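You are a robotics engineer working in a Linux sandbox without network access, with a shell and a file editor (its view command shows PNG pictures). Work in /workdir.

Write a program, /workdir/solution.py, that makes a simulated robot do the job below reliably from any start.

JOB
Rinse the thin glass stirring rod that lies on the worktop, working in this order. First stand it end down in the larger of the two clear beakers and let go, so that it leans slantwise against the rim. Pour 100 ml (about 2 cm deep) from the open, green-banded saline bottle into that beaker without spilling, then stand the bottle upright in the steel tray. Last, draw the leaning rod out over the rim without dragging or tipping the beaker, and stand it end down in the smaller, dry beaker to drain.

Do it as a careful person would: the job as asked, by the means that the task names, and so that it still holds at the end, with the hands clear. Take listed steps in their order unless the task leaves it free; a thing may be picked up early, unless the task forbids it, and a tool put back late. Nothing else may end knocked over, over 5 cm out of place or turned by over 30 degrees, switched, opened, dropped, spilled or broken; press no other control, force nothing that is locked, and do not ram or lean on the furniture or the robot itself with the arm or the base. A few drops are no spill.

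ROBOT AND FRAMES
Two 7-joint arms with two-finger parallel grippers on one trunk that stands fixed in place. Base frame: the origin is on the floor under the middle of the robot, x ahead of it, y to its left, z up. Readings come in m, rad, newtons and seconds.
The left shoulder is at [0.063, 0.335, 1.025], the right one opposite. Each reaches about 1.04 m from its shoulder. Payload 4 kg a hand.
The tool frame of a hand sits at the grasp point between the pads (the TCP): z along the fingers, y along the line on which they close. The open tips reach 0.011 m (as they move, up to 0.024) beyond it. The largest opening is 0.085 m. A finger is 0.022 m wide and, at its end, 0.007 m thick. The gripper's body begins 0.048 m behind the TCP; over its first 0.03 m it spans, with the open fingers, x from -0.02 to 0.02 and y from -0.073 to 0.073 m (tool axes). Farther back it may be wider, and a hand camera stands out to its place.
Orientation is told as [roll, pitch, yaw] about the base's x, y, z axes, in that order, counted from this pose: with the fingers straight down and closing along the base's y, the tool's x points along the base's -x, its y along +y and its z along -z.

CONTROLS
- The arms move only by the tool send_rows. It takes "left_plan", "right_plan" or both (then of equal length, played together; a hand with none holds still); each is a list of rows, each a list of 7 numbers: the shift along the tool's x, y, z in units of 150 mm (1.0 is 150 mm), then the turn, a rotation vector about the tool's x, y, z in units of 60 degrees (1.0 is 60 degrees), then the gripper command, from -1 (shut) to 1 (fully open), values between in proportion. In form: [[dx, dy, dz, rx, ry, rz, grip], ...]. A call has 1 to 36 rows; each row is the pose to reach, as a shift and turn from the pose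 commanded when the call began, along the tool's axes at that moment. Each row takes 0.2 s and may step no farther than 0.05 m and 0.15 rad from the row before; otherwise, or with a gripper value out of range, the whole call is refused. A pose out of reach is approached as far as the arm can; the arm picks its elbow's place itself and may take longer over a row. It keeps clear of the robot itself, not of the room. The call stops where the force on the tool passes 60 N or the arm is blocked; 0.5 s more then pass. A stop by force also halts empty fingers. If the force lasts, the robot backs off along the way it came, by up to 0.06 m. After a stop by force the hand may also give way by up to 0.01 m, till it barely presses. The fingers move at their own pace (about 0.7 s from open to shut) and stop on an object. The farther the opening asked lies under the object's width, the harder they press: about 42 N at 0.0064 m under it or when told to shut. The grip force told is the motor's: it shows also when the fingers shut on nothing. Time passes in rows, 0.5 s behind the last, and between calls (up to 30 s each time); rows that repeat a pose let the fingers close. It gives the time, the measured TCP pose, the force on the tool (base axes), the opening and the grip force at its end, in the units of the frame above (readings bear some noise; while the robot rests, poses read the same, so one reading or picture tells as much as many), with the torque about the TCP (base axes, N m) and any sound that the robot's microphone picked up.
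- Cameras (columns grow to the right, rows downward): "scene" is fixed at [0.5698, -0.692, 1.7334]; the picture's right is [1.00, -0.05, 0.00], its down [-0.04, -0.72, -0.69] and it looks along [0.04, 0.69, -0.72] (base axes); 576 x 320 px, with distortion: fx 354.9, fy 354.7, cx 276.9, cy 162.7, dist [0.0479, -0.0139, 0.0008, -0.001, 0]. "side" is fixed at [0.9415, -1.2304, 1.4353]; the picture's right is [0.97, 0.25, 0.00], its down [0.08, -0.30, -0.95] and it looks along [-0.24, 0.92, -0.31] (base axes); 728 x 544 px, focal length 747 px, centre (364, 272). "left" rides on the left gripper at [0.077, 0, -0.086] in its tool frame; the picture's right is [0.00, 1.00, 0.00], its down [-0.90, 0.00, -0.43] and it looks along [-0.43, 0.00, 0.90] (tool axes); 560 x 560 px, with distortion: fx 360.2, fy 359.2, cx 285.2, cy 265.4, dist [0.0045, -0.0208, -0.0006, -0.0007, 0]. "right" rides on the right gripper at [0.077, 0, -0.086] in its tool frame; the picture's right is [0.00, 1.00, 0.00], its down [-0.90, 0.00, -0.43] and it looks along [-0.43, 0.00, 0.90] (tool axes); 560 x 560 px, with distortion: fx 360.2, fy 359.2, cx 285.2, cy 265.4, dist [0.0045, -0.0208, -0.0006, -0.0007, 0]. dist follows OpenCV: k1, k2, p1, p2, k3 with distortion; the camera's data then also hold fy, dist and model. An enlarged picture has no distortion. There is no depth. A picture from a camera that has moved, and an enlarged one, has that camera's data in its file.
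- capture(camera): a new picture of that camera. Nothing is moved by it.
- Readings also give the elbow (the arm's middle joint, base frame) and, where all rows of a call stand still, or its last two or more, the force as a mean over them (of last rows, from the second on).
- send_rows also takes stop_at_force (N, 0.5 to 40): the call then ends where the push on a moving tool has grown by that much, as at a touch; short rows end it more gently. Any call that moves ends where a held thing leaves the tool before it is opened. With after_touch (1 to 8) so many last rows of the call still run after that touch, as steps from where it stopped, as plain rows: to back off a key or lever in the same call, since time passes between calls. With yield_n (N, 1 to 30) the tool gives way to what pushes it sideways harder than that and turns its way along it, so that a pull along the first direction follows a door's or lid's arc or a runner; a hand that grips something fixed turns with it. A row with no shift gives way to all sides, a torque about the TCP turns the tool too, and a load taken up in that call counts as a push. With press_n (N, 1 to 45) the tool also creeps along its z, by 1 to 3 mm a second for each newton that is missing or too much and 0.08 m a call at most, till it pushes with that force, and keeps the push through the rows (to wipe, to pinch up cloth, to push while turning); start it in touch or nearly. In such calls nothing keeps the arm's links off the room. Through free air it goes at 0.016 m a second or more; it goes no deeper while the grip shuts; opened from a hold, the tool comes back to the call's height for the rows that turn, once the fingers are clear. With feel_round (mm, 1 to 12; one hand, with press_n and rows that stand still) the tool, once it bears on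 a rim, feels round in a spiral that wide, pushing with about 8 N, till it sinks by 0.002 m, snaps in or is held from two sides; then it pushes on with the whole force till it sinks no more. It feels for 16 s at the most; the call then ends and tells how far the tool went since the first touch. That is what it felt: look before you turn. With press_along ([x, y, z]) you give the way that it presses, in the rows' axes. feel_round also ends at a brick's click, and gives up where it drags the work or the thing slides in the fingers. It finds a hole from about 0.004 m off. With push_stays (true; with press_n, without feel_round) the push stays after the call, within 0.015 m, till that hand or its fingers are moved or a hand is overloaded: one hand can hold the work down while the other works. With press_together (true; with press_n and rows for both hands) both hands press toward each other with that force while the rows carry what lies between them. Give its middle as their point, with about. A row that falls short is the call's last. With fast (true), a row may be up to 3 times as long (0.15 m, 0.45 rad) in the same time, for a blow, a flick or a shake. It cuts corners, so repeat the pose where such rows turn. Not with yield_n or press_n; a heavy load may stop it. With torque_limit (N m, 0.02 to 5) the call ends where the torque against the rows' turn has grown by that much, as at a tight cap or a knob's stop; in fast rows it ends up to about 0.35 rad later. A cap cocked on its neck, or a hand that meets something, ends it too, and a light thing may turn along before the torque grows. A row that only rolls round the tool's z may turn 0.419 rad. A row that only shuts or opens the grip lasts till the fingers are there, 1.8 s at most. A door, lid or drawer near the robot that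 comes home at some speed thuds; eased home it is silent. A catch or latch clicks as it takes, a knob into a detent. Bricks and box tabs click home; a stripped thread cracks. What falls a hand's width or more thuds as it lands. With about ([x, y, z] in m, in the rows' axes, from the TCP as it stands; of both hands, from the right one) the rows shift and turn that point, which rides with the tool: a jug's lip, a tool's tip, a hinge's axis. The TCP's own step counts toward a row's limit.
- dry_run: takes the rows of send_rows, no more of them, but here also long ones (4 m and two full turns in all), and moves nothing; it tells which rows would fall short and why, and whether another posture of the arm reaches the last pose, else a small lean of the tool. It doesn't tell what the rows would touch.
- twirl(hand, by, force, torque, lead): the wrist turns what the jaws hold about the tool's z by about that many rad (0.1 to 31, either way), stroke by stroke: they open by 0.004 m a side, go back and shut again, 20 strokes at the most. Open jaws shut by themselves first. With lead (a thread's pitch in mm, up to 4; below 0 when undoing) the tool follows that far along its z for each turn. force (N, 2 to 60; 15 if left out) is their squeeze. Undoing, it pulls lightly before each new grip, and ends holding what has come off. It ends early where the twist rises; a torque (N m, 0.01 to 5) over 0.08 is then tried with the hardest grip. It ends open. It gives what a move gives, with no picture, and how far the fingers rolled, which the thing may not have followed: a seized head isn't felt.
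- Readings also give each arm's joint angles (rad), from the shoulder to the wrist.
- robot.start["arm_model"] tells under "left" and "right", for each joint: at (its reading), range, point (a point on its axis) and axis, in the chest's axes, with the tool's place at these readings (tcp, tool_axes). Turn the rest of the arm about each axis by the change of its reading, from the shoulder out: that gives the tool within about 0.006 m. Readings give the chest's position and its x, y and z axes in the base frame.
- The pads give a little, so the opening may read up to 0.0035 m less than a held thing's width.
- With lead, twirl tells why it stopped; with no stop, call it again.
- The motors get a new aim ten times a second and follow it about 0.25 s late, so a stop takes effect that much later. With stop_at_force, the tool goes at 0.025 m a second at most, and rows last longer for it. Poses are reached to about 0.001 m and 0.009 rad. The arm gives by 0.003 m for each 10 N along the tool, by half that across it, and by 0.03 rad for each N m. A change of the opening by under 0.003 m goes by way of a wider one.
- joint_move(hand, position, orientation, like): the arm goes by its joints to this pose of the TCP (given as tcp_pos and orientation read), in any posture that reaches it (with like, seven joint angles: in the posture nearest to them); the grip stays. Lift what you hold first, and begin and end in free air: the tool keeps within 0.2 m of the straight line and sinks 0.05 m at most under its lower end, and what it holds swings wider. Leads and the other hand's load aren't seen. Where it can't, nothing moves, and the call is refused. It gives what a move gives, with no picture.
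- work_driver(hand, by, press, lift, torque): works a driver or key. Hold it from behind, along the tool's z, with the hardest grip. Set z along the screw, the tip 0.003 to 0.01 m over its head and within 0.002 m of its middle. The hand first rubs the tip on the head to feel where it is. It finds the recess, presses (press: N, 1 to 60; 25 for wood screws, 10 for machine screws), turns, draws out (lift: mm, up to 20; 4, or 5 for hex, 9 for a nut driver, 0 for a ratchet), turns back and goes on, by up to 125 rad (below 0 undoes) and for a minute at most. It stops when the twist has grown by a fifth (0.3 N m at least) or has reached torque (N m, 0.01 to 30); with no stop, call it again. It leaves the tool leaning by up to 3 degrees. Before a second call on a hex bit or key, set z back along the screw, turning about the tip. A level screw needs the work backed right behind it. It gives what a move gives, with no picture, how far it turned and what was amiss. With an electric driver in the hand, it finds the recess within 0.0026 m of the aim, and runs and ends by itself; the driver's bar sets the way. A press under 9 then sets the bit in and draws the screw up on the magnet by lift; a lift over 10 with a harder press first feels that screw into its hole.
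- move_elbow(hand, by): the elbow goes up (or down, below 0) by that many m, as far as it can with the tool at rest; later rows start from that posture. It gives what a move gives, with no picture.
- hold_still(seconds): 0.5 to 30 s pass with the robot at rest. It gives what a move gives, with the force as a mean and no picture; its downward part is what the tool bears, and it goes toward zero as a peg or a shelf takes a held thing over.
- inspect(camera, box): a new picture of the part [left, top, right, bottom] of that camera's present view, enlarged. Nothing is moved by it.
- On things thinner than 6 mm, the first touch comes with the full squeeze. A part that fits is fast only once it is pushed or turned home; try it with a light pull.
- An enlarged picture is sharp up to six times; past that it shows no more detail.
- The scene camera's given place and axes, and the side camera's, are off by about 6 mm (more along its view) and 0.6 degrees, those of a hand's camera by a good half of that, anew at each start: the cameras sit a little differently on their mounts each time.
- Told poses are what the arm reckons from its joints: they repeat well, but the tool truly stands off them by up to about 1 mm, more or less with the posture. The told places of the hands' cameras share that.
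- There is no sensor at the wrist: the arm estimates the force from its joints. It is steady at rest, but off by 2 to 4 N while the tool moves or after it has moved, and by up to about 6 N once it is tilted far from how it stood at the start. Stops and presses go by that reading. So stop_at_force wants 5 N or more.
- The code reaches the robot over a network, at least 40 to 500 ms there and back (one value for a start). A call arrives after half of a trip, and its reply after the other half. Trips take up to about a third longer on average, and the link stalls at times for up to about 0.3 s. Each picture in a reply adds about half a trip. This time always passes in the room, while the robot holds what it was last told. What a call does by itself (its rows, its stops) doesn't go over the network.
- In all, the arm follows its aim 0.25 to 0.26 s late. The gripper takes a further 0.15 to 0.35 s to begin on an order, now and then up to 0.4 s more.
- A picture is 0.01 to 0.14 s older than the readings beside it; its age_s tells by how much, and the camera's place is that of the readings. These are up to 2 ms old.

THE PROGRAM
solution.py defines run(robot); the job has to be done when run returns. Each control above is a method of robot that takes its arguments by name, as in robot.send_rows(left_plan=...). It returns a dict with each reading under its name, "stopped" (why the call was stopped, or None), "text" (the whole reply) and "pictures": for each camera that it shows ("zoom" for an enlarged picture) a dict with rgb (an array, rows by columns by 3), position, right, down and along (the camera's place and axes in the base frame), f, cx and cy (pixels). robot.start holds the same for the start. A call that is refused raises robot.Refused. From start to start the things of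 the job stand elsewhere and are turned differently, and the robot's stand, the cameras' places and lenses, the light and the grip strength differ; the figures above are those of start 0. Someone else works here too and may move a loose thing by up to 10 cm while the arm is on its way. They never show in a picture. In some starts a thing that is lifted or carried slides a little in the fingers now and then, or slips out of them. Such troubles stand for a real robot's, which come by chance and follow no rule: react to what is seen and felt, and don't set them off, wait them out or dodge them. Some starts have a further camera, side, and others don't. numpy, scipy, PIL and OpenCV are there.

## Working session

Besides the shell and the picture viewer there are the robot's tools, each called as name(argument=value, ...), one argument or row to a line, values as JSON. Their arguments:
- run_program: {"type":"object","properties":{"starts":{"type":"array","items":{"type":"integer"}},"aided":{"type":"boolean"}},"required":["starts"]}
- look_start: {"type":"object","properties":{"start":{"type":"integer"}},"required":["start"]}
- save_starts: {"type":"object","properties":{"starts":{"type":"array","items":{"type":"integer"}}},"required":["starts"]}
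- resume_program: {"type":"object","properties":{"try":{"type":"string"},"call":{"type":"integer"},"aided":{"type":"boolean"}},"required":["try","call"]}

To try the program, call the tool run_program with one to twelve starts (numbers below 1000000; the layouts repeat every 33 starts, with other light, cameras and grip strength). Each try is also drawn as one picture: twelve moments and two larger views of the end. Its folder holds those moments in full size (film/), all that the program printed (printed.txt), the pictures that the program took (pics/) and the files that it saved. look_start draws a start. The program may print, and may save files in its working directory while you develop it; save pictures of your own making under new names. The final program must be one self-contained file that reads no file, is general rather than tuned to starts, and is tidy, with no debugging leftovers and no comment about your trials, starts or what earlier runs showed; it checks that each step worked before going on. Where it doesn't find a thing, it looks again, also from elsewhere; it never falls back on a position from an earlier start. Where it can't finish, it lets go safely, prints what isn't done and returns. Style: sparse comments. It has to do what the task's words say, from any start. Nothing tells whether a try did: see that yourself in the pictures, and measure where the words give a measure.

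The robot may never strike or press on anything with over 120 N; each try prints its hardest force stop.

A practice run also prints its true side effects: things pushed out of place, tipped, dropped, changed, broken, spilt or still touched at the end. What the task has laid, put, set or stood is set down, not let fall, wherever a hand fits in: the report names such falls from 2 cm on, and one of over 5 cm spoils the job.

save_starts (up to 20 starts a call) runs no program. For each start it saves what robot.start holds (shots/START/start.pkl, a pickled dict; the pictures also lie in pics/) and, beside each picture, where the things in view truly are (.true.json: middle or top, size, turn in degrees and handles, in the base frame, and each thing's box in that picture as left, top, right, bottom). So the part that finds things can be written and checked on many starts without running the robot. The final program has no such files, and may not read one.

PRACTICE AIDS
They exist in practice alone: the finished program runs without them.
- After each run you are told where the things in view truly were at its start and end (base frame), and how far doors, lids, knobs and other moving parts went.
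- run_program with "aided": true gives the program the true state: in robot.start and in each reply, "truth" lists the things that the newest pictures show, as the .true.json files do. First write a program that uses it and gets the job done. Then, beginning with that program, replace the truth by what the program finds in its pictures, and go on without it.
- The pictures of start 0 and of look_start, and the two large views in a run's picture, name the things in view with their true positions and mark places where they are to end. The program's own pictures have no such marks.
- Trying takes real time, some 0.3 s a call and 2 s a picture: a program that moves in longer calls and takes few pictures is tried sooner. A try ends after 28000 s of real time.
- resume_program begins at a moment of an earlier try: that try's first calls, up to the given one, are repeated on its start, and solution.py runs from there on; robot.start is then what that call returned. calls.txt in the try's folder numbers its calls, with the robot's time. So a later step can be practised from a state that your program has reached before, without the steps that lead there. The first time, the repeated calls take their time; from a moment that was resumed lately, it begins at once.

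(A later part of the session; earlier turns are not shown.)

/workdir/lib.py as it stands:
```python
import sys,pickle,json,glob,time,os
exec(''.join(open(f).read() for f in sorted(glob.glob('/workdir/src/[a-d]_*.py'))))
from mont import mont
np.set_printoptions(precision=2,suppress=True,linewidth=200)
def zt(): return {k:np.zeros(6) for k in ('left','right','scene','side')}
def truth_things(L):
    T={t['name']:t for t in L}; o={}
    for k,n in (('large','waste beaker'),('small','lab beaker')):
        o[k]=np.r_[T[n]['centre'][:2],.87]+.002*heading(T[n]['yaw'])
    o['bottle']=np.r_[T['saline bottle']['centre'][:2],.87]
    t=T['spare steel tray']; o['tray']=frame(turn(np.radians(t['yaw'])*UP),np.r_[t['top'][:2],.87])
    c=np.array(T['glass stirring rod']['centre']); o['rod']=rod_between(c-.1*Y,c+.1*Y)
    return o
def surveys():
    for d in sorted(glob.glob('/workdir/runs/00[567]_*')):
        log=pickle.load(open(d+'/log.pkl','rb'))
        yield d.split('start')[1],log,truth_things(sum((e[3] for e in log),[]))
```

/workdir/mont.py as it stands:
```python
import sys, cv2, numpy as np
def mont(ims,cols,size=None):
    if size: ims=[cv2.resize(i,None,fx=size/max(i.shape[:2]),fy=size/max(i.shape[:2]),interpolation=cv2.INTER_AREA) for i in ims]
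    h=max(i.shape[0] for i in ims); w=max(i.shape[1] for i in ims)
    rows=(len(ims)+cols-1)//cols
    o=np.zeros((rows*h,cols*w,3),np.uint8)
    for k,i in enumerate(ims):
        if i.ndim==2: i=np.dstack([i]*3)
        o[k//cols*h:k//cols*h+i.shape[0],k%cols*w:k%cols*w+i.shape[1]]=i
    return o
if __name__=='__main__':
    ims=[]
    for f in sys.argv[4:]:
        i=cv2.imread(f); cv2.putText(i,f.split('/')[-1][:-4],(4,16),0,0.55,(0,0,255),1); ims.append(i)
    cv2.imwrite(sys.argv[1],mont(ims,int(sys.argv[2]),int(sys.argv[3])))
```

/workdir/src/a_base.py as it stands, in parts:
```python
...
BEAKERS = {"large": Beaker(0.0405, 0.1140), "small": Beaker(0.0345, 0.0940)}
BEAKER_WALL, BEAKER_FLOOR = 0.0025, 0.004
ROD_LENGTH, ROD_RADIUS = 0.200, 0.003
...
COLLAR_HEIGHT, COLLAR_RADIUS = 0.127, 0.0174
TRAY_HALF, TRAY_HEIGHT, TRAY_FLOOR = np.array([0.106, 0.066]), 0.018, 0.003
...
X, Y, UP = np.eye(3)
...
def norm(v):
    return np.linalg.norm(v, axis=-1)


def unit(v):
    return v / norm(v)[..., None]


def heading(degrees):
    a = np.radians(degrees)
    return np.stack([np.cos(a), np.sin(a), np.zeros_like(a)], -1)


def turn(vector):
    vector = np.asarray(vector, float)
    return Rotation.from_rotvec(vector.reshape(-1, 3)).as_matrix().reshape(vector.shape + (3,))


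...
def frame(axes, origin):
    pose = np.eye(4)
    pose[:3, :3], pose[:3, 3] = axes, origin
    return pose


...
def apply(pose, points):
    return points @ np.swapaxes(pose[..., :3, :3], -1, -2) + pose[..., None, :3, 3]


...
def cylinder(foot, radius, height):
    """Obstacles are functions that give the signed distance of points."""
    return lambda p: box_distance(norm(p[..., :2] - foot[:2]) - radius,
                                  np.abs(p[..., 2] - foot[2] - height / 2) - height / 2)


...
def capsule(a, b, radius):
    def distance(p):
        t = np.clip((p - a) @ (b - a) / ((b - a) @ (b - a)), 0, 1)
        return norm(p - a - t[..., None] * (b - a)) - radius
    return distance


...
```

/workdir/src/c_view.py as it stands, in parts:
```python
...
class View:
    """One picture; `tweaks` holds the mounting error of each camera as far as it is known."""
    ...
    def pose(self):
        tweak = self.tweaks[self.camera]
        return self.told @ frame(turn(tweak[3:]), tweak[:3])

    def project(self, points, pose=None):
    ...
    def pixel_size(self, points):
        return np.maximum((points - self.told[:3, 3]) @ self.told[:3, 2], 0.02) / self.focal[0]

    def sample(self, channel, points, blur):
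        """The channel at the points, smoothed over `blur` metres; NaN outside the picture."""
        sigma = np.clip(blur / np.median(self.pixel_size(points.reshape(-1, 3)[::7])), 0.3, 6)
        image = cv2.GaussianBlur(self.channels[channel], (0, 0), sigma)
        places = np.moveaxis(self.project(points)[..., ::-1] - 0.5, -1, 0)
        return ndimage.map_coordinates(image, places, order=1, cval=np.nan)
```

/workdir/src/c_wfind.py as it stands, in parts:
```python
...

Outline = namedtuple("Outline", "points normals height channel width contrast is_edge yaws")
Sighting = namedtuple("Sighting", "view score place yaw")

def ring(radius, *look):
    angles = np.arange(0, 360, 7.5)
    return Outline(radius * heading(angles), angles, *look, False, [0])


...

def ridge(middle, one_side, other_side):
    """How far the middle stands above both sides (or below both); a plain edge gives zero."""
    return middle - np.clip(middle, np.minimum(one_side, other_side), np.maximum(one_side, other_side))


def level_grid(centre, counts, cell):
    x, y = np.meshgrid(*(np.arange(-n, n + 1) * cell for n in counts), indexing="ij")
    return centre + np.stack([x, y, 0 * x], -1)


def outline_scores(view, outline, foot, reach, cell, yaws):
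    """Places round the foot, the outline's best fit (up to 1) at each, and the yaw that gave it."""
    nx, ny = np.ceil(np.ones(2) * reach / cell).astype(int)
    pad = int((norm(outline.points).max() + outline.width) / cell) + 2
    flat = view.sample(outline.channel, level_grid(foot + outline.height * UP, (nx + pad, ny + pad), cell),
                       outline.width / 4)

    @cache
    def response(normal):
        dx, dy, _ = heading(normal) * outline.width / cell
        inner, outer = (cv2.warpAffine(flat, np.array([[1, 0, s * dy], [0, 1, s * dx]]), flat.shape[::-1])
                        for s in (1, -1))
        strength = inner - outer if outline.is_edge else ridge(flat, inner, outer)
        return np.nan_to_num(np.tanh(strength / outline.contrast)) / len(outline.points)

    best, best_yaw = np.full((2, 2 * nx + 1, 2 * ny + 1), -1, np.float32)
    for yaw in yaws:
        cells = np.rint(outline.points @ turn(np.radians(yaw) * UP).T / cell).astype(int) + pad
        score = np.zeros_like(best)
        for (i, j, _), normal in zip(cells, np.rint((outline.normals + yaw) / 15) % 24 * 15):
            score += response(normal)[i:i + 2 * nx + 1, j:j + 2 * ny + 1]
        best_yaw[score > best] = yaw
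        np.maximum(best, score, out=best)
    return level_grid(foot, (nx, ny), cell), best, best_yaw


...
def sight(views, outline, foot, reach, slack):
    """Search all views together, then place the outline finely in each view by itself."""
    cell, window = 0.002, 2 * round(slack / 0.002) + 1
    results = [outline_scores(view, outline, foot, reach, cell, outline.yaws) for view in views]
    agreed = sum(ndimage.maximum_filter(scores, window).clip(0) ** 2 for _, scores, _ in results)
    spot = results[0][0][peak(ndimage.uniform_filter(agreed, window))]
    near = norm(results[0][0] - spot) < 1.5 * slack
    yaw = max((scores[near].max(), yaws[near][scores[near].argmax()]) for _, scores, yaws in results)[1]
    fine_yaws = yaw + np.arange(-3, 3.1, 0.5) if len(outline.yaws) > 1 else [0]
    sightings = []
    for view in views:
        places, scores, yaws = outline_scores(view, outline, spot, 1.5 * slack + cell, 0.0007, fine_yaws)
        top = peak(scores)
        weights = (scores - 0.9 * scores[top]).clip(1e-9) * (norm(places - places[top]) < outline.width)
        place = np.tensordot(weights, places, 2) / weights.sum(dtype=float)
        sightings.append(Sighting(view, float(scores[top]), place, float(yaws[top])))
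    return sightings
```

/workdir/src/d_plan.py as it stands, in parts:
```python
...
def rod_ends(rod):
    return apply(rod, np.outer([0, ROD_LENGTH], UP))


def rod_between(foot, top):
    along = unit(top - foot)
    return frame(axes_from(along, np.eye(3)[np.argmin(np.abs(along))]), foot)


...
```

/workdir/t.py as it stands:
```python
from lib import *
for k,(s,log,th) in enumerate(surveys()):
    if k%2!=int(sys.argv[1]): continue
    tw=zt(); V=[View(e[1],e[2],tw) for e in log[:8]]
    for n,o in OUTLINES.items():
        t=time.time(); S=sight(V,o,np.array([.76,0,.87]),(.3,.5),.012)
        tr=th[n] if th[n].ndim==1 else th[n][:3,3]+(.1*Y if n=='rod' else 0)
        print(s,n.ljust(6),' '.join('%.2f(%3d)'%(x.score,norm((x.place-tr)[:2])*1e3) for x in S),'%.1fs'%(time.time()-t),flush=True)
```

```bash
cd /workdir && python - <<'EOF'
s=open('src/c_wfind.py').read()
s=s.replace('"points normals height channel width contrast is_edge yaws"','"points normals yaws height channel contrast inside outside"')
a=s.index('def ring('); b=s.index('def ridge(')
s=s[:a]+'''def ring(radius):
    angles = np.arange(0, 360, 7.5)
    return radius * heading(angles), angles, [0]


def rectangle(half):
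    normals, along = np.repeat([0, 90, 180, 270], 9), np.tile(np.linspace(-0.85, 0.85, 9), 4)
    return (heading(normals) + along[:, None] * heading(normals + 90)) * [*half, 0], normals, range(0, 180, 3)


def stroke(length):
    return np.outer(np.linspace(-0.49, 0.49, 33) * length, X), np.full(33, 90), range(0, 180, 2)


OUTLINES = {
    **{name: Outline(*ring(b.radius), b.height, "dark", 0.06, 0.004, 0.004) for name, b in BEAKERS.items()},
    "bottle": Outline(*ring(COLLAR_RADIUS), COLLAR_HEIGHT, "green", 8.0, 0.006, 0.006),
    "tray": Outline(*rectangle(TRAY_HALF - 0.0085), TRAY_HEIGHT, "dark", 0.12, 0.024, 0.0055),
    "rod": Outline(*stroke(ROD_LENGTH), ROD_RADIUS, "green", 2.5, 0.009, 0.009)}


'''+s[b:]
s=s.replace('norm(outline.points).max() + outline.width','norm(outline.points).max() + outline.outside').replace('outline.width / 4','outline.outside / 4').replace('< outline.width)','< outline.outside)')
s=s.replace('heading(normal) * outline.width / cell','heading(normal) / cell').replace('for s in (1, -1))\n        strength = inner - outer if outline.is_edge else ridge(flat, inner, outer)','for s in (-outline.inside, outline.outside))').replace('np.tanh(strength /','np.tanh(ridge(flat, inner, outer) /').replace('[[1, 0, s * dy], [0, 1, s * dx]]','[[1, 0, -s * dy], [0, 1, -s * dx]]')
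open('src/c_wfind.py','w').write(s)
EOF
sed -i "s/for n,o in OUTLINES.items():/for n,o in list(OUTLINES.items())[3:4]:/" t.py
export OMP_NUM_THREADS=1 OPENBLAS_NUM_THREADS=1; python t.py 0 > t1.txt & python t.py 1 > t2.txt; wait; cat t1.txt t2.txt | sort -k2,2 -s
```

```text
33 tray   0.91(  9) 0.85(  7) 0.46(  9) 0.54( 10) 0.46(  8) 0.59(  7) 0.59(  4) 0.64(  7) 2.9s
35 tray   0.53(  6) 0.87(  7) 0.55(  7) 0.56(  4) 0.52(  8) 0.88( 10) 0.48(  9) 0.59( 11) 3.5s
37 tray   0.51( 21) 0.78(  4) 0.56( 16) 0.54(  9) 0.58( 12) 0.50(  5) 0.40(  5) 0.52(  6) 3.3s
39 tray   0.74( 12) 0.71(  3) 0.47(  4) 0.68(  3) 0.62(  6) 0.61(  2) 0.78(  1) 0.73(  0) 3.3s
41 tray   0.70(  5) 0.91(  4) 0.66(  5) 0.66( 19) 0.57(  8) 0.91(  5) 0.88(  6) 0.92(  7) 3.2s
43 tray   0.90(  2) 0.87(  3) 0.64(  1) 0.60( 19) 0.59(  3) 0.70(  2) 0.84(  5) 0.76(  3) 3.5s
45 tray   0.56( 16) 0.49( 12) 0.52( 11) 0.57(  9) 0.51( 16) 0.84(  2) 0.89(  3) 0.87(  3) 3.0s
48 tray   0.65(  6) 0.89(  5) 0.70(  5) 0.75(  6) 0.67(  2) 0.86(  8) 0.88(  8) 0.87( 10) 3.1s
52 tray   0.64( 13) 0.83(  5) 0.63(  7) 0.65( 12) 0.59(  8) 0.55(  5) 0.57( 11) 0.60(  5) 3.5s
55 tray   0.74(  8) 0.87(  5) 0.59(  6) 0.59(  1) 0.59(  4) 0.83(  3) 0.78(  5) 0.88(  3) 3.2s
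59 tray   0.88(  0) 0.88(  3) 0.61(  3) 0.60( 22) 0.51(  4) 0.90(  6) 0.89(  7) 0.93(  9) 3.0s
63 tray   0.55( 13) 0.85(  5) 0.60(  3) 0.62(  4) 0.56(  2) 0.86(  8) 0.74(  4) 0.90(  7) 2.8s
34 tray   0.75( 16) 0.60(  9) 0.59(  6) 0.64( 19) 0.63(  7) 0.88(  3) 0.86(  1) 0.88(  2) 3.1s
36 tray   0.65(  4) 0.75(  6) 0.49(  6) 0.54(  7) 0.45( 24) 0.71(  4) 0.89(  5) 0.85(  6) 3.2s
38 tray   0.68( 11) 0.90(  9) 0.51( 12) 0.62( 13) 0.55( 15) 0.61(  5) 0.39(  7) 0.58(  7) 3.2s
40 tray   0.81( 10) 0.84( 12) 0.46( 22) 0.53( 19) 0.48( 20) 0.62(  6) 0.53(  6) 0.61(  6) 3.3s
42 tray   0.62( 11) 0.84( 10) 0.50( 10) 0.55( 13) 0.53( 12) 0.85(  5) 0.44(  6) 0.57(  7) 3.4s
44 tray   0.86(  6) 0.73(  1) 0.56(  3) 0.63( 18) 0.56( 16) 0.85(  4) 0.88(  7) 0.87(  7) 3.5s
46 tray   0.57(  5) 0.89(  3) 0.61(  6) 0.68(  4) 0.63( 10) 0.81(  0) 0.71(  1) 0.69(  1) 3.3s
49 tray   0.69( 10) 0.82(  9) 0.41( 29) 0.54( 28) 0.50( 26) 0.50(  9) 0.46(  3) 0.56(  4) 3.3s
53 tray   0.71( 14) 0.84(  0) 0.63(  0) 0.59(  1) 0.53(  6) 0.70(  5) 0.85(  7) 0.85(  7) 3.3s
58 tray   0.80(  5) 0.77(  7) 0.56( 11) 0.62(  8) 0.57(  6) 0.43(  3) 0.62(  3) 0.70(  3) 3.2s
62 tray   0.73( 14) 0.79(  5) 0.52(  6) 0.60(  3) 0.57(  9) 0.70(  6) 0.61(  4) 0.73(  4) 3.2s
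```

```bash
cd /workdir && cat >> src/c_wfind.py <<'EOF'


def worktop_height(views, middle, reach):
    """The height at which the views agree best."""
    def agreement(z):
        flats = [view.sample("dark", level_grid([*middle, z], (reach / 0.005).astype(int), 0.005), 0.003)
                 for view in views]
        details = np.nan_to_num([np.tanh(10 * (flat - cv2.GaussianBlur(flat, (0, 0), 3))) for flat in flats])
        return (details.sum(0) ** 2).sum() / (details ** 2).sum()
    return max(np.arange(0.7, 1.0, 0.006), key=agreement)


def calibrate(sightings, tweaks):
    """Fit the cameras' mounting errors so that the sightings agree; gives the things' feet."""
    names = list(sightings)
    marks = [(k, OUTLINES[name].height, s.view, s.view.project(s.place + OUTLINES[name].height * UP))
             for k, name in enumerate(names) for s in sightings[name]]
    spread = np.outer([2 if camera == "scene" else 1 for camera in tweaks], [0.003] * 3 + [0.005] * 3)

    def unpack(x):
        tweaks.update(zip(tweaks, x[:spread.size].reshape(-1, 6) * spread))
        return np.c_[x[spread.size:-1].reshape(-1, 2), np.full(len(names), x[-1])]

    def residuals(x):
        feet = unpack(x)
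        misses = np.array([(view.project(feet[k] + height * UP) - pixel) * view.pixel_size(feet[k]) / 0.0006
                           for k, height, view, pixel in marks])
        return np.r_[x[:spread.size], (misses / np.sqrt(1 + norm(misses) ** 1.5 / 6)[:, None]).ravel()]

    feet = np.array([np.median([s.place for s in sightings[name]], 0) for name in names])
    start = np.r_[np.zeros(spread.size), feet[:, :2].ravel(), feet[0, 2]]
    return dict(zip(names, unpack(least_squares(residuals, start, x_scale="jac", max_nfev=40).x)))
EOF
sed -i "s/('left','right','scene','side')/('left','right','scene')/" lib.py
cat > t.py <<'EOF'
from lib import *
out=[]
for k,(s,log,th) in enumerate(surveys()):
    if k%2!=int(sys.argv[1]): continue
    tw=zt(); V=[View(e[1],e[2],tw) for e in log[:8]]; t=time.time()
    z=worktop_height(V[1:],(.76,0),np.array([.3,.45])); t=time.time()-t
    S={n:[x for x in sight(V,OUTLINES[n],np.array([.76,0,z]),(.3,.5),.012) if x.score>.45] for n in ('large','small','bottle','rod')}
    th['rod']=th['rod'][:3,3]+.1*Y-.003*UP
    F=calibrate(S,tw); e1=np.array([F[n]-th[n] for n in F])*1e3
    S={n:[x for x in sight(V,OUTLINES[n],F[n],.01,.004) if x.score>.45] for n in F}
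    t2=time.time();F=calibrate(S,tw); e2=np.array([F[n]-th[n] for n in F])*1e3; t2=time.time()-t2
    print(s,'z %.3f %.1fs %.1fs'%(z,t,t2),'%.1f %.1f |'%(norm(e1[:,:2]).max(),e1[0,2]),e2[:,:2].ravel().round(1),'%.1f'%e2[0,2],(tw['right']*1e3).round(1),flush=True)
EOF
export OMP_NUM_THREADS=1 OPENBLAS_NUM_THREADS=1; python t.py 0 > t1.txt & python t.py 1 > t2.txt; wait; cat t1.txt t2.txt
```

```text
33 z 0.874 2.2s 0.5s 2.1 0.4 | [ 0.2 -1.9  0.7 -1.6 -0.6 -1.8  0.   1.4] 0.6 [-1.7  3.8  2.6 -2.8  0.6 -7.9]
35 z 0.868 2.0s 0.9s 0.8 0.1 | [ 0.5 -0.1  0.1  0.3  0.1 -0.4  0.3  0.9] 0.0 [ 0.9 -4.9  2.7  0.6  2.1 -2.7]
37 z 0.880 2.1s 0.4s 1.1 -0.6 | [ 0.2  1.1 -0.2  1.  -0.8  0.5 -0.6  0.2] -0.7 [ 0.9  0.5  0.  -2.4  2.3  2. ]
39 z 0.874 2.4s 0.7s 2.1 -0.5 | [1.3 0.3 1.3 1.1 1.3 0.4 1.3 0. ] -0.8 [-0.5 -0.6 -5.4 -2.9 -4.4 -2.1]
41 z 0.874 2.5s 0.8s 2.6 -0.1 | [ 1.5 -0.2  2.2 -1.1  1.8 -1.   2.  -0. ] -0.5 [ 0.3 -3.4  1.1 -0.   4.2  0.1]
43 z 0.874 2.1s 0.6s 1.9 0.4 | [ 1.5 -1.4  1.  -0.1  1.4 -1.1  1.7  2.6] 0.5 [-1.   0.2 -1.1  1.1 -1.7  3.2]
45 z 0.880 2.2s 0.7s 1.7 -0.3 | [-0.5  0.9  0.6  1.1 -0.8 -0.4  0.8  0.6] 0.1 [ 0.  -0.7 -3.6  1.7  0.3  5.2]
48 z 0.874 2.0s 0.4s 2.3 -1.4 | [-1.2 -0.  -1.5 -0.7 -2.  -0.4 -2.3 -0.2] -1.6 [ 1.2 -0.9 -3.6  1.9  1.3  0.3]
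52 z 0.874 1.7s 0.3s 1.8 -0.3 | [ 0.9  1.3 -0.   1.  -0.1 -0.7  1.4  0.7] -0.3 [ 2.4  1.5  3.1 -0.8 -1.3  6.1]
55 z 0.874 1.6s 0.7s 1.4 1.3 | [ 0.1  0.5 -0.8  0.8  0.2 -0.1  0.6  1.9] 0.7 [-2.9 -1.5 -1.2  0.3 -5.9  4.4]
59 z 0.874 2.1s 0.5s 2.7 -1.3 | [ 0.1 -1.5 -0.7 -1.6 -0.1 -2.7  0.2 -1.4] -1.6 [ 2.6 -0.7  1.8  3.  -0.6 -0.7]
63 z 0.874 1.6s 0.5s 2.0 -0.6 | [ 0.2  0.6 -0.9  0.8 -1.   0.6 -1.1  2.6] -0.9 [ 2.6 -2.6  0.8 -3.   2.8  5.6]
34 z 0.880 2.3s 0.6s 2.5 1.1 | [ 0.3 -1.1 -0.8  0.1 -1.5 -0.9  2.1 -0.2] 0.6 [ 1.7  1.2 -2.3  0.1 -4.5  1.6]
36 z 0.874 2.1s 0.5s 2.6 -1.9 | [-0.9 -1.4 -1.2 -1.7 -0.7 -2.1 -0.3  1.3] -1.6 [ 1.5 -2.4  1.9 -1.9 -1.4  2. ]
38 z 0.862 2.5s 1.3s 1.5 -0.9 | [-0.4 -0.8 -0.1 -0.6 -0.  -1.7  0.2  0.7] -0.5 [-2.   0.2  1.9  9.2  0.8 -1.2]
40 z 0.868 2.2s 0.5s 2.1 -1.0 | [ 1.8 -0.9  1.4 -0.7  0.9 -0.8  1.6 -0.1] -0.8 [-0.1 -0.1  3.1 -4.  -3.9  9.1]
42 z 0.874 2.2s 0.6s 3.8 -0.6 | [-0.9  0.7 -1.2 -0.3 -1.2 -0.5 -2.7  3.7] -0.5 [ 1.3  2.7 -1.6  1.5 -4.9 -4.8]
44 z 0.874 2.1s 1.0s 1.0 -0.0 | [0.9 0.3 0.8 1.3 0.6 0.  0.6 2.4] -0.1 [ 0.6 -4.4 -3.  -2.1 -2.5 -0.6]
46 z 0.874 2.2s 0.6s 2.2 1.4 | [ 0.5 -1.1  0.6 -0.4 -0.3 -2.5  1.7 -1.6] 1.1 [-1.2 -0.8  1.2 -2.3  4.5  1.4]
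49 z 0.868 2.1s 0.5s 1.2 -0.8 | [-0.7  0.5  0.2  1.1 -0.2 -0.3 -0.4 -1.1] -0.4 [-3.8  2.1  9.4  1.   2.3 -0.7]
53 z 0.874 2.0s 0.9s 1.8 0.2 | [-0.4 -1.  -0.5 -0.1 -0.5 -1.6 -0.8 -0.3] 0.3 [ 0.6  0.8  3.8  5.4 -2.4 -1.1]
58 z 0.874 2.2s 0.5s 2.1 -0.3 | [ 0.6  1.6 -1.5  0.7 -0.2 -0.3  0.7  1.2] -0.7 [-0.4 -1.1  6.3 -0.5  2.1 -1.4]
62 z 0.886 2.1s 0.6s 2.5 -0.7 | [ 0.1 -1.   0.6 -1.3 -0.4 -1.1 -1.5  1.8] -0.3 [-0.5  1.6 -2.3 -7.2  3.2  8.4]
```

```bash
cd /workdir && cat > src/c_xfit.py <<'EOF'


# ---------------------------------------------------------------- things in space

def combinations(*ranges):
    return np.array(list(product(*ranges)), float)


def climb(score, start, steps, rounds=4):
    """Pattern search for the parameters that score best; `score` takes a batch of them."""
    moves = combinations(*[(0, -1, 1)] * len(start))
    for halvings in np.repeat(range(rounds), 3):
        trials = start + moves * steps / 2 ** halvings
        start = trials[np.argmax(score(trials))]
    return start


def soften(strength, contrast):
    return np.nan_to_num(strength / (np.abs(strength) + contrast))


def stick_ridges(view, ends, fractions, channel):
    """Ridge strength along thin sticks [count, 2, 3], and how squarely each point is seen."""
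    along = ends[:, 1:] - ends[:, :1]
    points = ends[:, :1] + fractions[:, None] * along
    across = np.cross(unit(along), unit(points - view.pose[:3, 3]))
    side = 0.009 * unit(across)
    return ridge(*view.sample(channel, np.array([points, points - side, points + side]), 0.002)), norm(across)


def rod_scores(views, ends):
    """Fit of rods to each view; the tint has to run along the rod and stop at its ends."""
    fractions = np.arange(-0.07, 1.08, 0.02)
    inward = np.minimum(fractions, 1 - fractions)
    weights = (inward > 0) + np.sign(inward) * (inward < 0.08)
    scores = []
    for view in views:
        strength, squareness = stick_ridges(view, ends, fractions, "green")
        scores.append(soften(strength * (strength < 25), 3) * squareness ** 0.5 @ weights / weights.sum())
    return np.array(scores)


def fit_rod(views, candidates, costs=0.0):
    """The best of the candidate rods [count, 2, 3], refined; None if the views don't bear it out."""
    scores = np.concatenate([rod_scores(views, part).clip(0).sum(0)
                             for part in np.array_split(candidates, len(candidates) // 1000 + 1)])
    rod = rod_between(*candidates[np.argmax(scores - costs)])

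    def ends(x):
        return apply(rod, x[:, [[0, 1, 4], [2, 3, 4]]] + np.outer([0, ROD_LENGTH], UP))

    best = climb(lambda x: rod_scores(views, ends(x)).clip(0).sum(0) - 500 * (x ** 2).sum(1), np.zeros(5), 0.003)
    global DBG; DBG = rod_scores(views, ends(best[None])).ravel(), best * 1e3
    return rod_between(*ends(best[None])[0])


def leaning_candidates(foot, beaker):
    azimuth, skew = combinations(range(0, 360, 3), range(-40, 41, 10)).T
    inner = beaker.radius - BEAKER_WALL - ROD_RADIUS
    low = foot - inner * heading(azimuth + skew) + (BEAKER_FLOOR + ROD_RADIUS) * UP
    along = unit(foot + inner * heading(azimuth) + beaker.height * UP - low)
    return np.stack([low - ROD_RADIUS * along, low + (ROD_LENGTH - ROD_RADIUS) * along], 1)


def slipped(held, slips):
    """The held pose after slips (along its axis, across it, sideways, pivot between the pads)."""
    along, across = held[:3, 2], np.cross(Y, held[:3, 2])
    poses = np.tile(held, (len(slips), 1, 1))
    poses[:, :3, 3] += slips[:, :3] @ [along, across, Y]
    poses[:, :3] = turn(slips[:, 3:] * Y) @ poses[:, :3]
    return poses


def fit_held_rod(views, tool, held):
    slips = combinations(np.arange(-0.02, 0.021, 0.01), np.arange(-0.012, 0.013, 0.004), [0],
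                         np.radians(np.arange(-90, 91, 1.5)))
    ends = rod_ends(tool @ slipped(held, slips))
    rod = fit_rod(views, ends, np.abs(slips) @ [2, 4, 0, 0.15])
    return None if rod is None else np.linalg.inv(tool) @ rod


def fit_held_bottle(view, tool, held):
    """The bottle's pose in the hand, from its collar in the hand's own picture."""
    circles = np.multiply.outer(COLLAR_RADIUS + np.array([0, -0.005, 0.005]), ring(1)[0]) + COLLAR_HEIGHT * UP

    def score(slips):
        points = np.array([apply(tool @ slipped(held, slips), circle) for circle in circles])
        return soften(ridge(*view.sample("green", points, 0.001)), 25).mean(1) - 0.05 * np.abs(slips[:, 3])

    slips = combinations(np.arange(-0.04, 0.02, 0.003), np.arange(-0.02, 0.021, 0.002), (-0.001, 0.001),
                         np.radians(np.arange(-30, 31, 10)))
    best = climb(score, slips[np.argmax(score(slips))], np.array([0.002, 0.002, 0.001, 0.035]))[None]
    global DBG; DBG = score(best), best * [1e3, 1e3, 1e3, 57.3]
    return slipped(held, best)[0] if score(best)[0] > 0.3 else None


def liquid_scores(view, foot, depths):
    """Fit of a tinted liquid surface at each depth in the large beaker."""
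    outward = heading(np.arange(0, 360, 3))
    surface = foot + np.multiply.outer(BEAKER_FLOOR + depths, UP)[:, None]
    inside, outside = view.sample("blue", np.array([surface + (BORE_RADIUS + d) * outward
                                                    for d in (-0.0025, 0.0025)]), 0.001)
    weights = np.abs(outward @ unit(view.pose[:3, 3] - foot))
    return soften(inside - outside, 4) @ weights / weights.sum()


def find_pumps(views, middle, reach):
    """Obstacles for tall pump bottles, which are told by their blue heads and white nozzles."""
    heights = np.arange(0.17, 0.27, 0.008)
    grid = level_grid(middle, (reach / 0.008).astype(int), 0.008)[:, :, None] + np.outer(heights, UP)
    blue = np.array([view.sample("blue", grid, 0.002) for view in views])
    solid = (blue > 35).sum(0) >= np.maximum(np.isfinite(blue).sum(0) - 1, 4)
    labels, count = ndimage.label(solid, np.ones((3, 3, 3)))
    obstacles = []
    for label in range(1, count + 1):
        head = grid[labels == label].mean(0)
        nozzles = head - 0.006 * UP + np.multiply.outer([0, 0.085], heading(np.arange(0, 360, 4))).swapaxes(0, 1)
        darkness = sum(soften(stick_ridges(view, nozzles, np.linspace(0.3, 0.85, 12), "dark")[0], 0.1).mean(1)
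                       for view in views)
        foot, height = np.r_[head[:2], middle[2]], head[2] - middle[2]
        obstacles += [cylinder(foot, 0.05, height - 0.04), cylinder(foot, 0.022, height + 0.015),
                      capsule(*nozzles[np.argmin(darkness)], 0.018)]
        DBG.append((head, (labels == label).sum(), np.argmin(darkness) * 4, darkness.min()))
    return obstacles


EOF
sed -i 's/^BEAKER_WALL, BEAKER_FLOOR = .*/BEAKER_WALL, BEAKER_FLOOR, BORE_RADIUS = 0.0025, 0.003, 0.038/' src/a_base.py
cat > t.py <<'EOF'
import lib
from lib import *
for k,(s,log,th) in enumerate(surveys()):
    if k%3: continue
    tw=zt(); V=[View(e[1],e[2],tw) for e in log[:8]]
    ro=th['rod'][:3,3]+.1*Y
    S={n:[x for x in sight(V,OUTLINES[n],th[n],.03,.012) if x.score>.45] for n in ('large','small','bottle')}
    F=calibrate(S,tw); lib.DBG=[]; t=time.time()
    find_pumps(V,np.array([.76,0,.87]),np.array([.3,.5]))
    print(s,[((h-ro)*1e3,int(n),int(a),round(d,1)) for h,n,a,d in lib.DBG],'%.1fs'%(time.time()-t))
    for n in BEAKERS:
        t=time.time(); fit_rod([V[0],V[4],V[7]],leaning_candidates(F[n],BEAKERS[n])); print('  empty',lib.DBG,'%.1fs'%(time.time()-t))
log=pickle.load(open('runs/004_start5/log.pkl','rb')); tw=zt()
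for i,e in enumerate(log): print(i,e[0],e[1],int(e[2]['f']),end='; ')
print([t for t in log[20][3] if 'rod' in t['name']])
EOF
python t.py
```

```text
33 [(array([149.33, 438.07, 209.67]), 54, 176, np.float32(-2.1))] 0.2s
  empty (array([0.01, 0.15, 0.05]), array([ 0.38, -1.5 ,  1.5 , -0.75,  4.88])) 0.4s
  empty (array([0.06, 0.06, 0.02]), array([-1.13,  0.38,  0.38,  3.  ,  2.62])) 0.4s
36 [(array([148.73, 436.18, 206.27]), 44, 172, np.float32(-2.7))] 0.2s
  empty (array([0.07, 0.04, 0.06]), array([-1.5 , -2.25,  0.38,  1.5 , -4.13])) 0.4s
  empty (array([0.06, 0.02, 0.09]), array([ 1.13,  0.75,  2.62,  1.88, -6.38])) 0.5s
39 [(array([149.58, 435.54, 209.25]), 57, 168, np.float32(-2.2))] 0.2s
  empty (array([-0.01,  0.06,  0.14]), array([ 0.38, -1.88,  0.75, -0.75,  2.62])) 0.4s
  empty (array([0.03, 0.21, 0.03]), array([-1.13,  0.38,  1.5 ,  0.  ,  0.38])) 0.4s
42 [(array([151.83, 439.83, 209.5 ]), 48, 176, np.float32(-2.5))] 0.2s
  empty (array([0.09, 0.02, 0.07]), array([ 0.  , -0.75,  0.  ,  0.  ,  0.75])) 0.4s
  empty (array([0.07, 0.1 , 0.11]), array([ 1.5 ,  2.62, -0.38,  1.5 , -3.38])) 0.4s
45 [(array([150.17, 440.5 , 208.5 ]), 48, 168, np.float32(-1.7))] 0.2s
  empty (array([0.05, 0.07, 0.04]), array([-3.  , -1.88,  0.  , -1.5 ,  0.38])) 0.4s
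  empty (array([0.04, 0.15, 0.02]), array([-2.25, -3.  ,  0.38,  0.  ,  3.75])) 0.4s
49 [(array([146.49, 432.92, 212.62]), 37, 164, np.float32(-1.6))] 0.2s
  empty (array([0.06, 0.03, 0.04]), array([-0.75,  1.13,  0.  ,  0.  ,  0.  ])) 0.4s
  empty (array([-0.01,  0.22,  0.05]), array([ 0.75,  0.75,  0.  ,  0.38, -1.5 ])) 0.4s
55 [(array([151.27, 440.18, 209.73]), 44, 172, np.float32(-2.5))] 0.2s
  empty (array([0.05, 0.17, 0.01]), array([ 1.88, -0.38, -0.75, -6.38,  3.  ])) 0.4s
  empty (array([0.04, 0.02, 0.07]), array([ 1.5 , -0.75, -0.38, -1.88,  3.  ])) 0.4s
62 [(array([153.62, 439.96, 206.7 ]), 53, 164, np.float32(-2.2))] 0.2s
  empty (array([0.02, 0.03, 0.17]), array([-2.62, -1.88, -2.62, -1.88, -4.5 ])) 0.5s
  empty (array([0.02, 0.07, 0.06]), array([-0.75, -2.25,  0.75, -2.25,  0.38])) 0.4s
0 rodlook right 360; 1 grasp side 553; 2 grasp side 3910; 3 grasp right 360; 4 lifted right 360; 5 lifted left 360; 6 lifted left 1090; 7 hover right 360; 8 hover left 360; 9 hover left 709; 10 in right 360; 11 in side 553; 12 in side 2409; 13 released side 553; 14 released side 2409; 15 released right 360; 16 released left 360; 17 released left 1051; 18 botlook right 360; 19 botgrasp right 360; 20 botlift right 360; 21 pour45 right 360; 22 pour45 side 553; 23 pour45 side 2105; 24 pour55 side 553; 25 pour55 side 2105; 26 poured55 side 553; 27 poured55 side 4494; 28 pour60 side 553; 29 pour60 side 2105; 30 poured60 side 553; 31 poured60 side 4494; 32 pour64 side 553; 33 pour64 side 2105; 34 poured64 side 553; 35 poured64 side 4494; 36 pour68 side 553; 37 pour68 side 2105; 38 poured68 side 553; 39 poured68 side 4494; 40 pour72 side 553; 41 pour72 side 2105; 42 poured72 side 553; 43 poured72 side 4494; 44 pour76 side 553; 45 pour76 side 2105; 46 poured76 side 553; 47 poured76 side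 4494; 48 poured right 360; 49 poured left 360; 50 poured left 1051; 51 trayhover right 360; 52 stood right 360; 53 stood side 553; 54 stood side 2091; 55 level scene 412; 56 level scene 2999; 57 level left 360; 58 level left 1860; 59 drawlook right 360; 60 drawat right 360; 61 drawgrip right 360; 62 drawn right 360; 63 hover right 360; 64 hover left 360; 65 hover left 916; 66 released right 360; 67 released left 360; 68 released left 1256; [{'name': 'glass stirring rod', 'centre': [0.606, 0.036, 0.959], 'size': [0.006, 0.006, 0.2], 'yaw': 87.0, 'tilt': 148, 'foot_top_z': [0.873, 1.046]}]
```

```bash
cd /workdir && cat >> lib.py <<'EOF'
def draw(V,pic,curves,label=''):
    im=pic['rgb'][:,:,::-1].copy()
    for c in curves:
        for u in V.project(np.array(c)): cv2.circle(im,tuple(int(round((a-.5)*16)) for a in u),20,(0,0,255),-1,cv2.LINE_AA,4)
    cv2.putText(im,label,(4,20),0,.7,(255,0,0),2); return im
EOF
cat > t.py <<'EOF'
import lib
from lib import *
log=pickle.load(open('runs/004_start5/log.pkl','rb')); tw=zt()
th=truth_things(sum((json.load(open(f))['things'] for f in glob.glob(f'shots/5/pics/*.true.json')),[]))
V={i:View(e[1],e[2],tw) for i,e in enumerate(log) if e[1]!='side'}
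S={n:[x for x in sight([v for i,v in V.items() if n!='bottle' or i<20],OUTLINES[n],th[n],.01,.01) if x.score>.45] for n in ('large','small','bottle')}
print({n:[([i for i in V if V[i] is x.view][0],round(x.score,2)) for x in S[n]] for n in S})
F=calibrate(S,tw); print([(F[n]-th[n])*1e3 for n in F])
ims=[]
def rep(ids,rod):
    print(ids,lib.DBG,rod_ends(rod).ravel()*1e3)
    for i in ids: ims.append(draw(V[i],log[i][2],[np.linspace(*rod_ends(rod),11)],str(i)))
held=rod_between(np.array([.172,0,.0225]),np.array([-.028,0,.0225]))
for ids in ([4,6],[7,9],[7]):
    tool=log[ids[0]][4]; h=fit_held_rod([V[i] for i in ids],tool,held); rep(ids,tool@h); print('    held',rod_ends(h).ravel()*1e3)
for ids in ([15,17],[55,57],[59],[60]): rep(ids,fit_rod([V[i] for i in ids],leaning_candidates(F['large'],BEAKERS['large'])))
ids=[66,68]; rep(ids,fit_rod([V[i] for i in ids],leaning_candidates(F['small'],BEAKERS['small'])))
print([t for t in log[68][3] if 'rod' in t['name']])
held=np.linalg.inv(log[19][4])@frame(np.eye(3),th['bottle'])
for i in (19,20,21,48,51,52):
    t=time.time();h=fit_held_bottle(V[i],log[i][4],held); print(i,lib.DBG,time.time()-t)
    if h is not None and i in(19,48): ims.append(draw(V[i],log[i][2],[apply(log[i][4]@h,ring(COLLAR_RADIUS)[0]+COLLAR_HEIGHT*UP)],str(i)))
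d=np.arange(0,.05,.001)
for i in (17,50,55,56,57,58,59):
    s=liquid_scores(V[i],F['large'],d); print(i,d[s.argmax()],s.max().round(2),s[::3])
cv2.imwrite('v/a.png',mont(ims,5,360))
EOF
python t.py
```

```text
{'large': [(5, 0.5), (6, 0.64), (8, 0.52), (9, 0.62), (15, 0.51), (16, 0.5), (17, 0.63), (50, 0.55), (55, 0.55), (56, 0.92), (57, 0.48), (58, 0.57), (59, 0.51), (64, 0.53), (67, 0.54)], 'small': [(5, 0.66), (8, 0.67), (16, 0.67), (49, 0.66), (55, 0.63), (57, 0.68), (64, 0.62), (65, 0.75), (66, 0.53), (67, 0.68), (68, 0.75)], 'bottle': [(5, 0.97), (7, 0.81), (8, 0.97), (16, 0.96), (18, 0.96), (19, 0.99)]}
[array([-0.36,  0.33, -0.74]), array([-0.83,  1.88, -0.74]), array([ 0.24,  0.88, -0.74])]
[4, 6] (array([0.44, 0.08]), array([-1.5 , -2.25,  0.  , -0.75,  0.  ])) [ 648.53 -270.64  880.98  649.99  -74.79  921.49]
    held [162.37   1.5   63.39 -33.56   0.    23.28]
[7, 9] (array([0.37, 0.44]), array([-1.88,  0.38,  0.  ,  1.88,  1.5 ])) [ 604.02   22.26 1013.7   605.25  124.57 1185.54]
    held [169.86   1.91  26.83 -30.11   0.49  23.53]
[7] (array([0.37]), array([-0.75,  0.75, -0.75,  0.75,  1.13])) [ 606.3    26.46 1011.58  604.3   123.08 1186.68]
    held [169.44   0.92  31.94 -30.29   0.92  21.47]
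[15, 17] (array([0.37, 0.4 ]), array([ 0.  ,  2.62,  0.  , -1.5 ,  1.13])) [ 602.76  -15.48  872.26  608.45   89.67 1042.3 ]
[55, 57] (array([0.28, 0.32]), array([-1.5 ,  0.75,  2.25, -2.25,  0.  ])) [ 607.47  -17.46  872.31  607.43   88.45 1041.97]
[59] (array([0.59]), array([ 0.38, -0.75, -1.13,  1.88,  1.88])) [ 603.16  -17.91  874.71  607.35   92.94 1041.13]
[60] (array([0.39]), array([-1.13,  2.62,  1.88,  2.25,  1.88])) [ 603.52  -15.12  872.89  606.52   93.33 1040.9 ]
[66, 68] (array([0.45, 0.54]), array([-3.38,  1.13, -0.75,  0.75,  3.  ])) [ 822.5   134.56  876.58  876.56   37.66 1042.97]
[{'name': 'glass stirring rod', 'centre': [0.851, 0.085, 0.96], 'size': [0.006, 0.006, 0.2], 'yaw': -2.0, 'tilt': 148, 'foot_top_z': [0.873, 1.047]}]
19 (array([0.58]), array([[ 1.25,  1.25, -0.62, -0.5 ]])) 0.29805445671081543
20 (array([0.58]), array([[ 1.25,  1.25, -0.62,  0.  ]])) 0.34980106353759766
21 (array([0.54]), array([[ 0.  ,  1.  , -0.38,  0.  ]])) 0.38106203079223633
48 (array([0.38]), array([[0.5 , 0.75, 0.  , 0.75]])) 0.20821404457092285
51 (array([0.58]), array([[0.25, 1.25, 0.  , 0.  ]])) 0.21793556213378906
52 (array([0.19]), array([[-19.75, -17.25,  -1.75,  -6.99]])) 0.16673588752746582
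17 0.048 0.05 [-0.    0.02  0.03  0.03  0.04  0.03  0.02  0.02  0.02  0.01  0.01  0.03  0.03  0.02  0.02  0.02  0.05]
50 0.004 0.38 [0.22 0.38 0.29 0.08 0.03 0.07 0.09 0.06 0.06 0.03 0.02 0.05 0.02 0.03 0.05 0.03 0.05]
55 0.003 0.37 [0.35 0.37 0.36 0.32 0.27 0.22 0.17 0.14 0.1  0.06 0.02 0.   0.01 0.02 0.02 0.03 0.05]
56 0.005 0.56 [ 0.31  0.51  0.52  0.27  0.08 -0.05 -0.03 -0.02 -0.    0.03  0.03 -0.02 -0.03 -0.    0.01  0.01  0.03]
57 0.005 0.49 [ 0.25  0.45  0.48  0.31  0.08  0.    0.06  0.06 -0.01  0.    0.05  0.03  0.02  0.02  0.03  0.05  0.02]
58 0.005 0.62 [ 0.17  0.54  0.57  0.12 -0.06  0.01  0.07  0.03  0.01  0.03  0.02  0.    0.01  0.03  0.02  0.02  0.05]
59 0.013000000000000001 0.44 [0.33 0.38 0.41 0.43 0.44 0.44 0.42 0.38 0.32 0.26 0.23 0.22 0.22 0.23 0.23 0.24 0.24]
```

View /workdir/v/a.png

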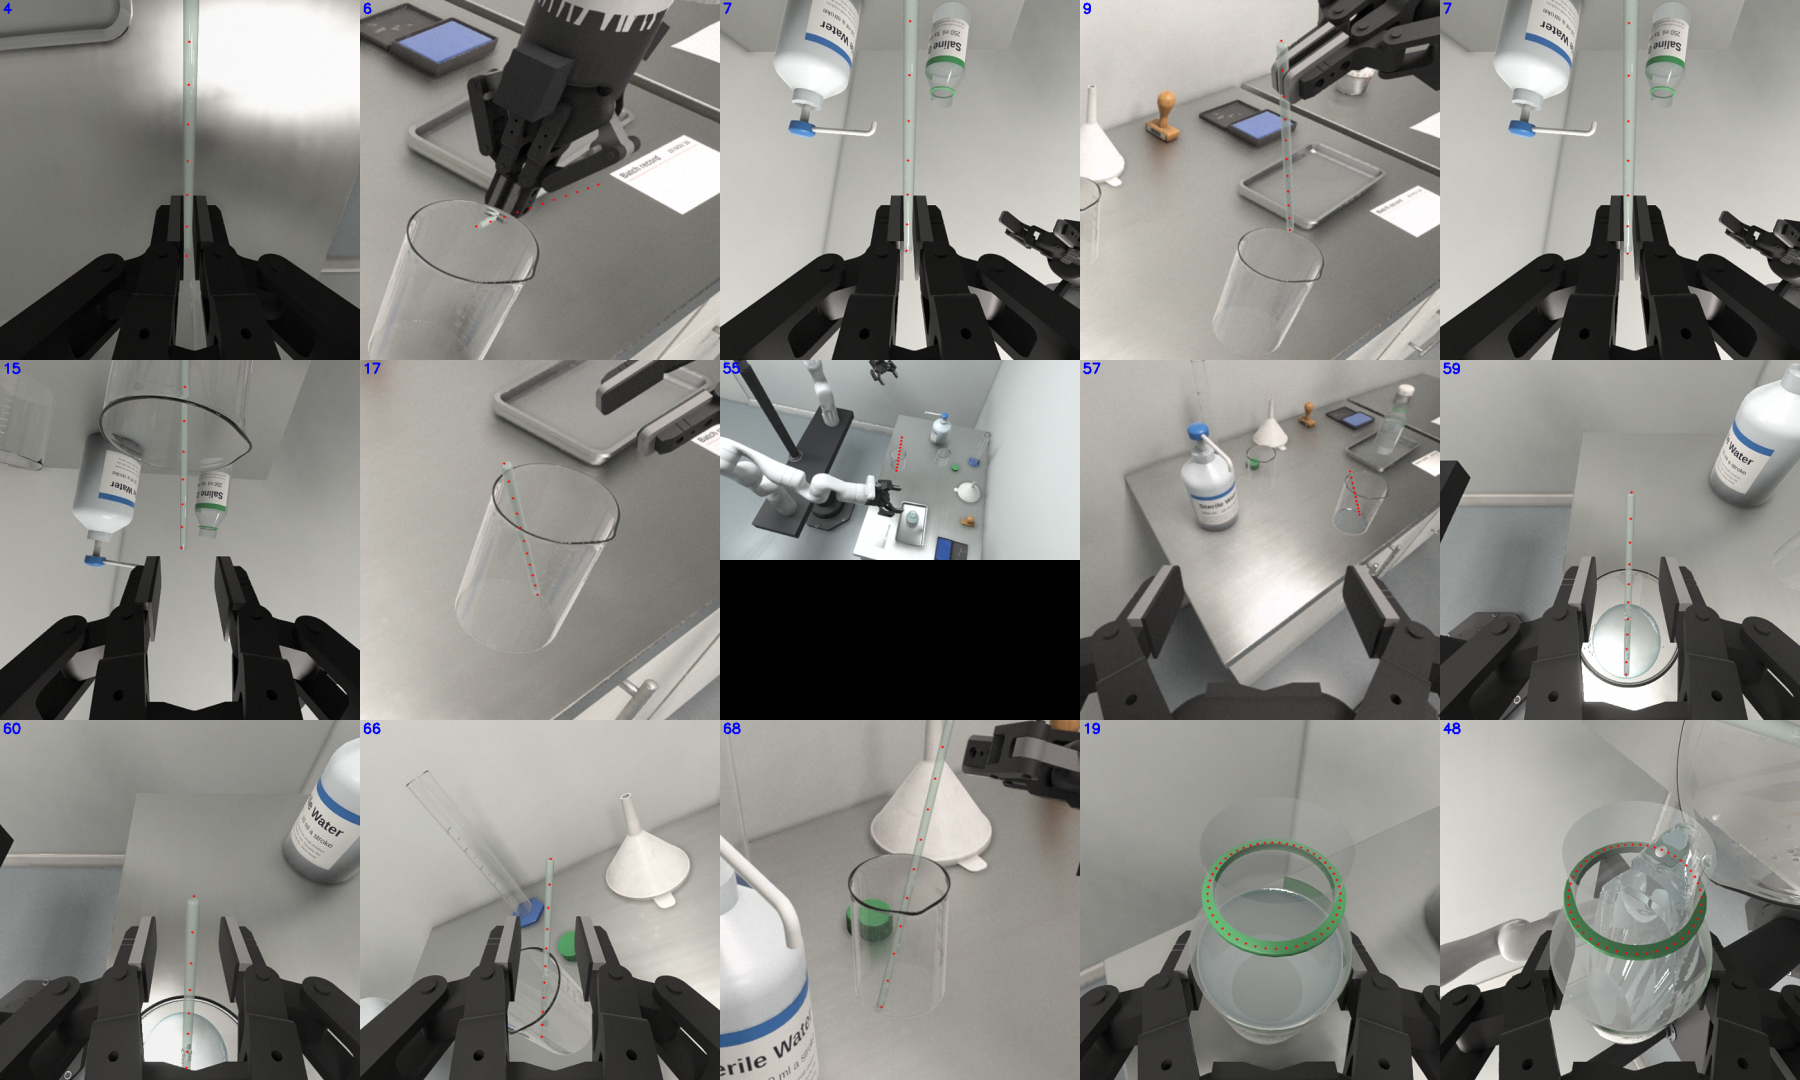

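```bash
cd /workdir && cat > t2.py <<'EOF'
exec(open('t.py').read().split('ims=[]')[0])
ims=[]
for i in (56,58):
    cs=[F['large']+ring(BORE_RADIUS)[0]+(.003+d)*UP for d in (0,.010)]
    ims.append(draw(V[i],log[i][2],cs))
    b=np.clip(cv2.GaussianBlur(V[i].channels['blue'],(0,0),1.2)*9+60,0,255).astype('u1')
    ims.append(draw(V[i],{'rgb':np.dstack([b]*3)},cs))
ims.insert(2,log[47][2]['rgb'][:,84:644,::-1].copy())
cv2.imwrite('v/a.png',mont(ims,3,560))
EOF
python t2.py >/dev/null
```

```text
(no output)
```

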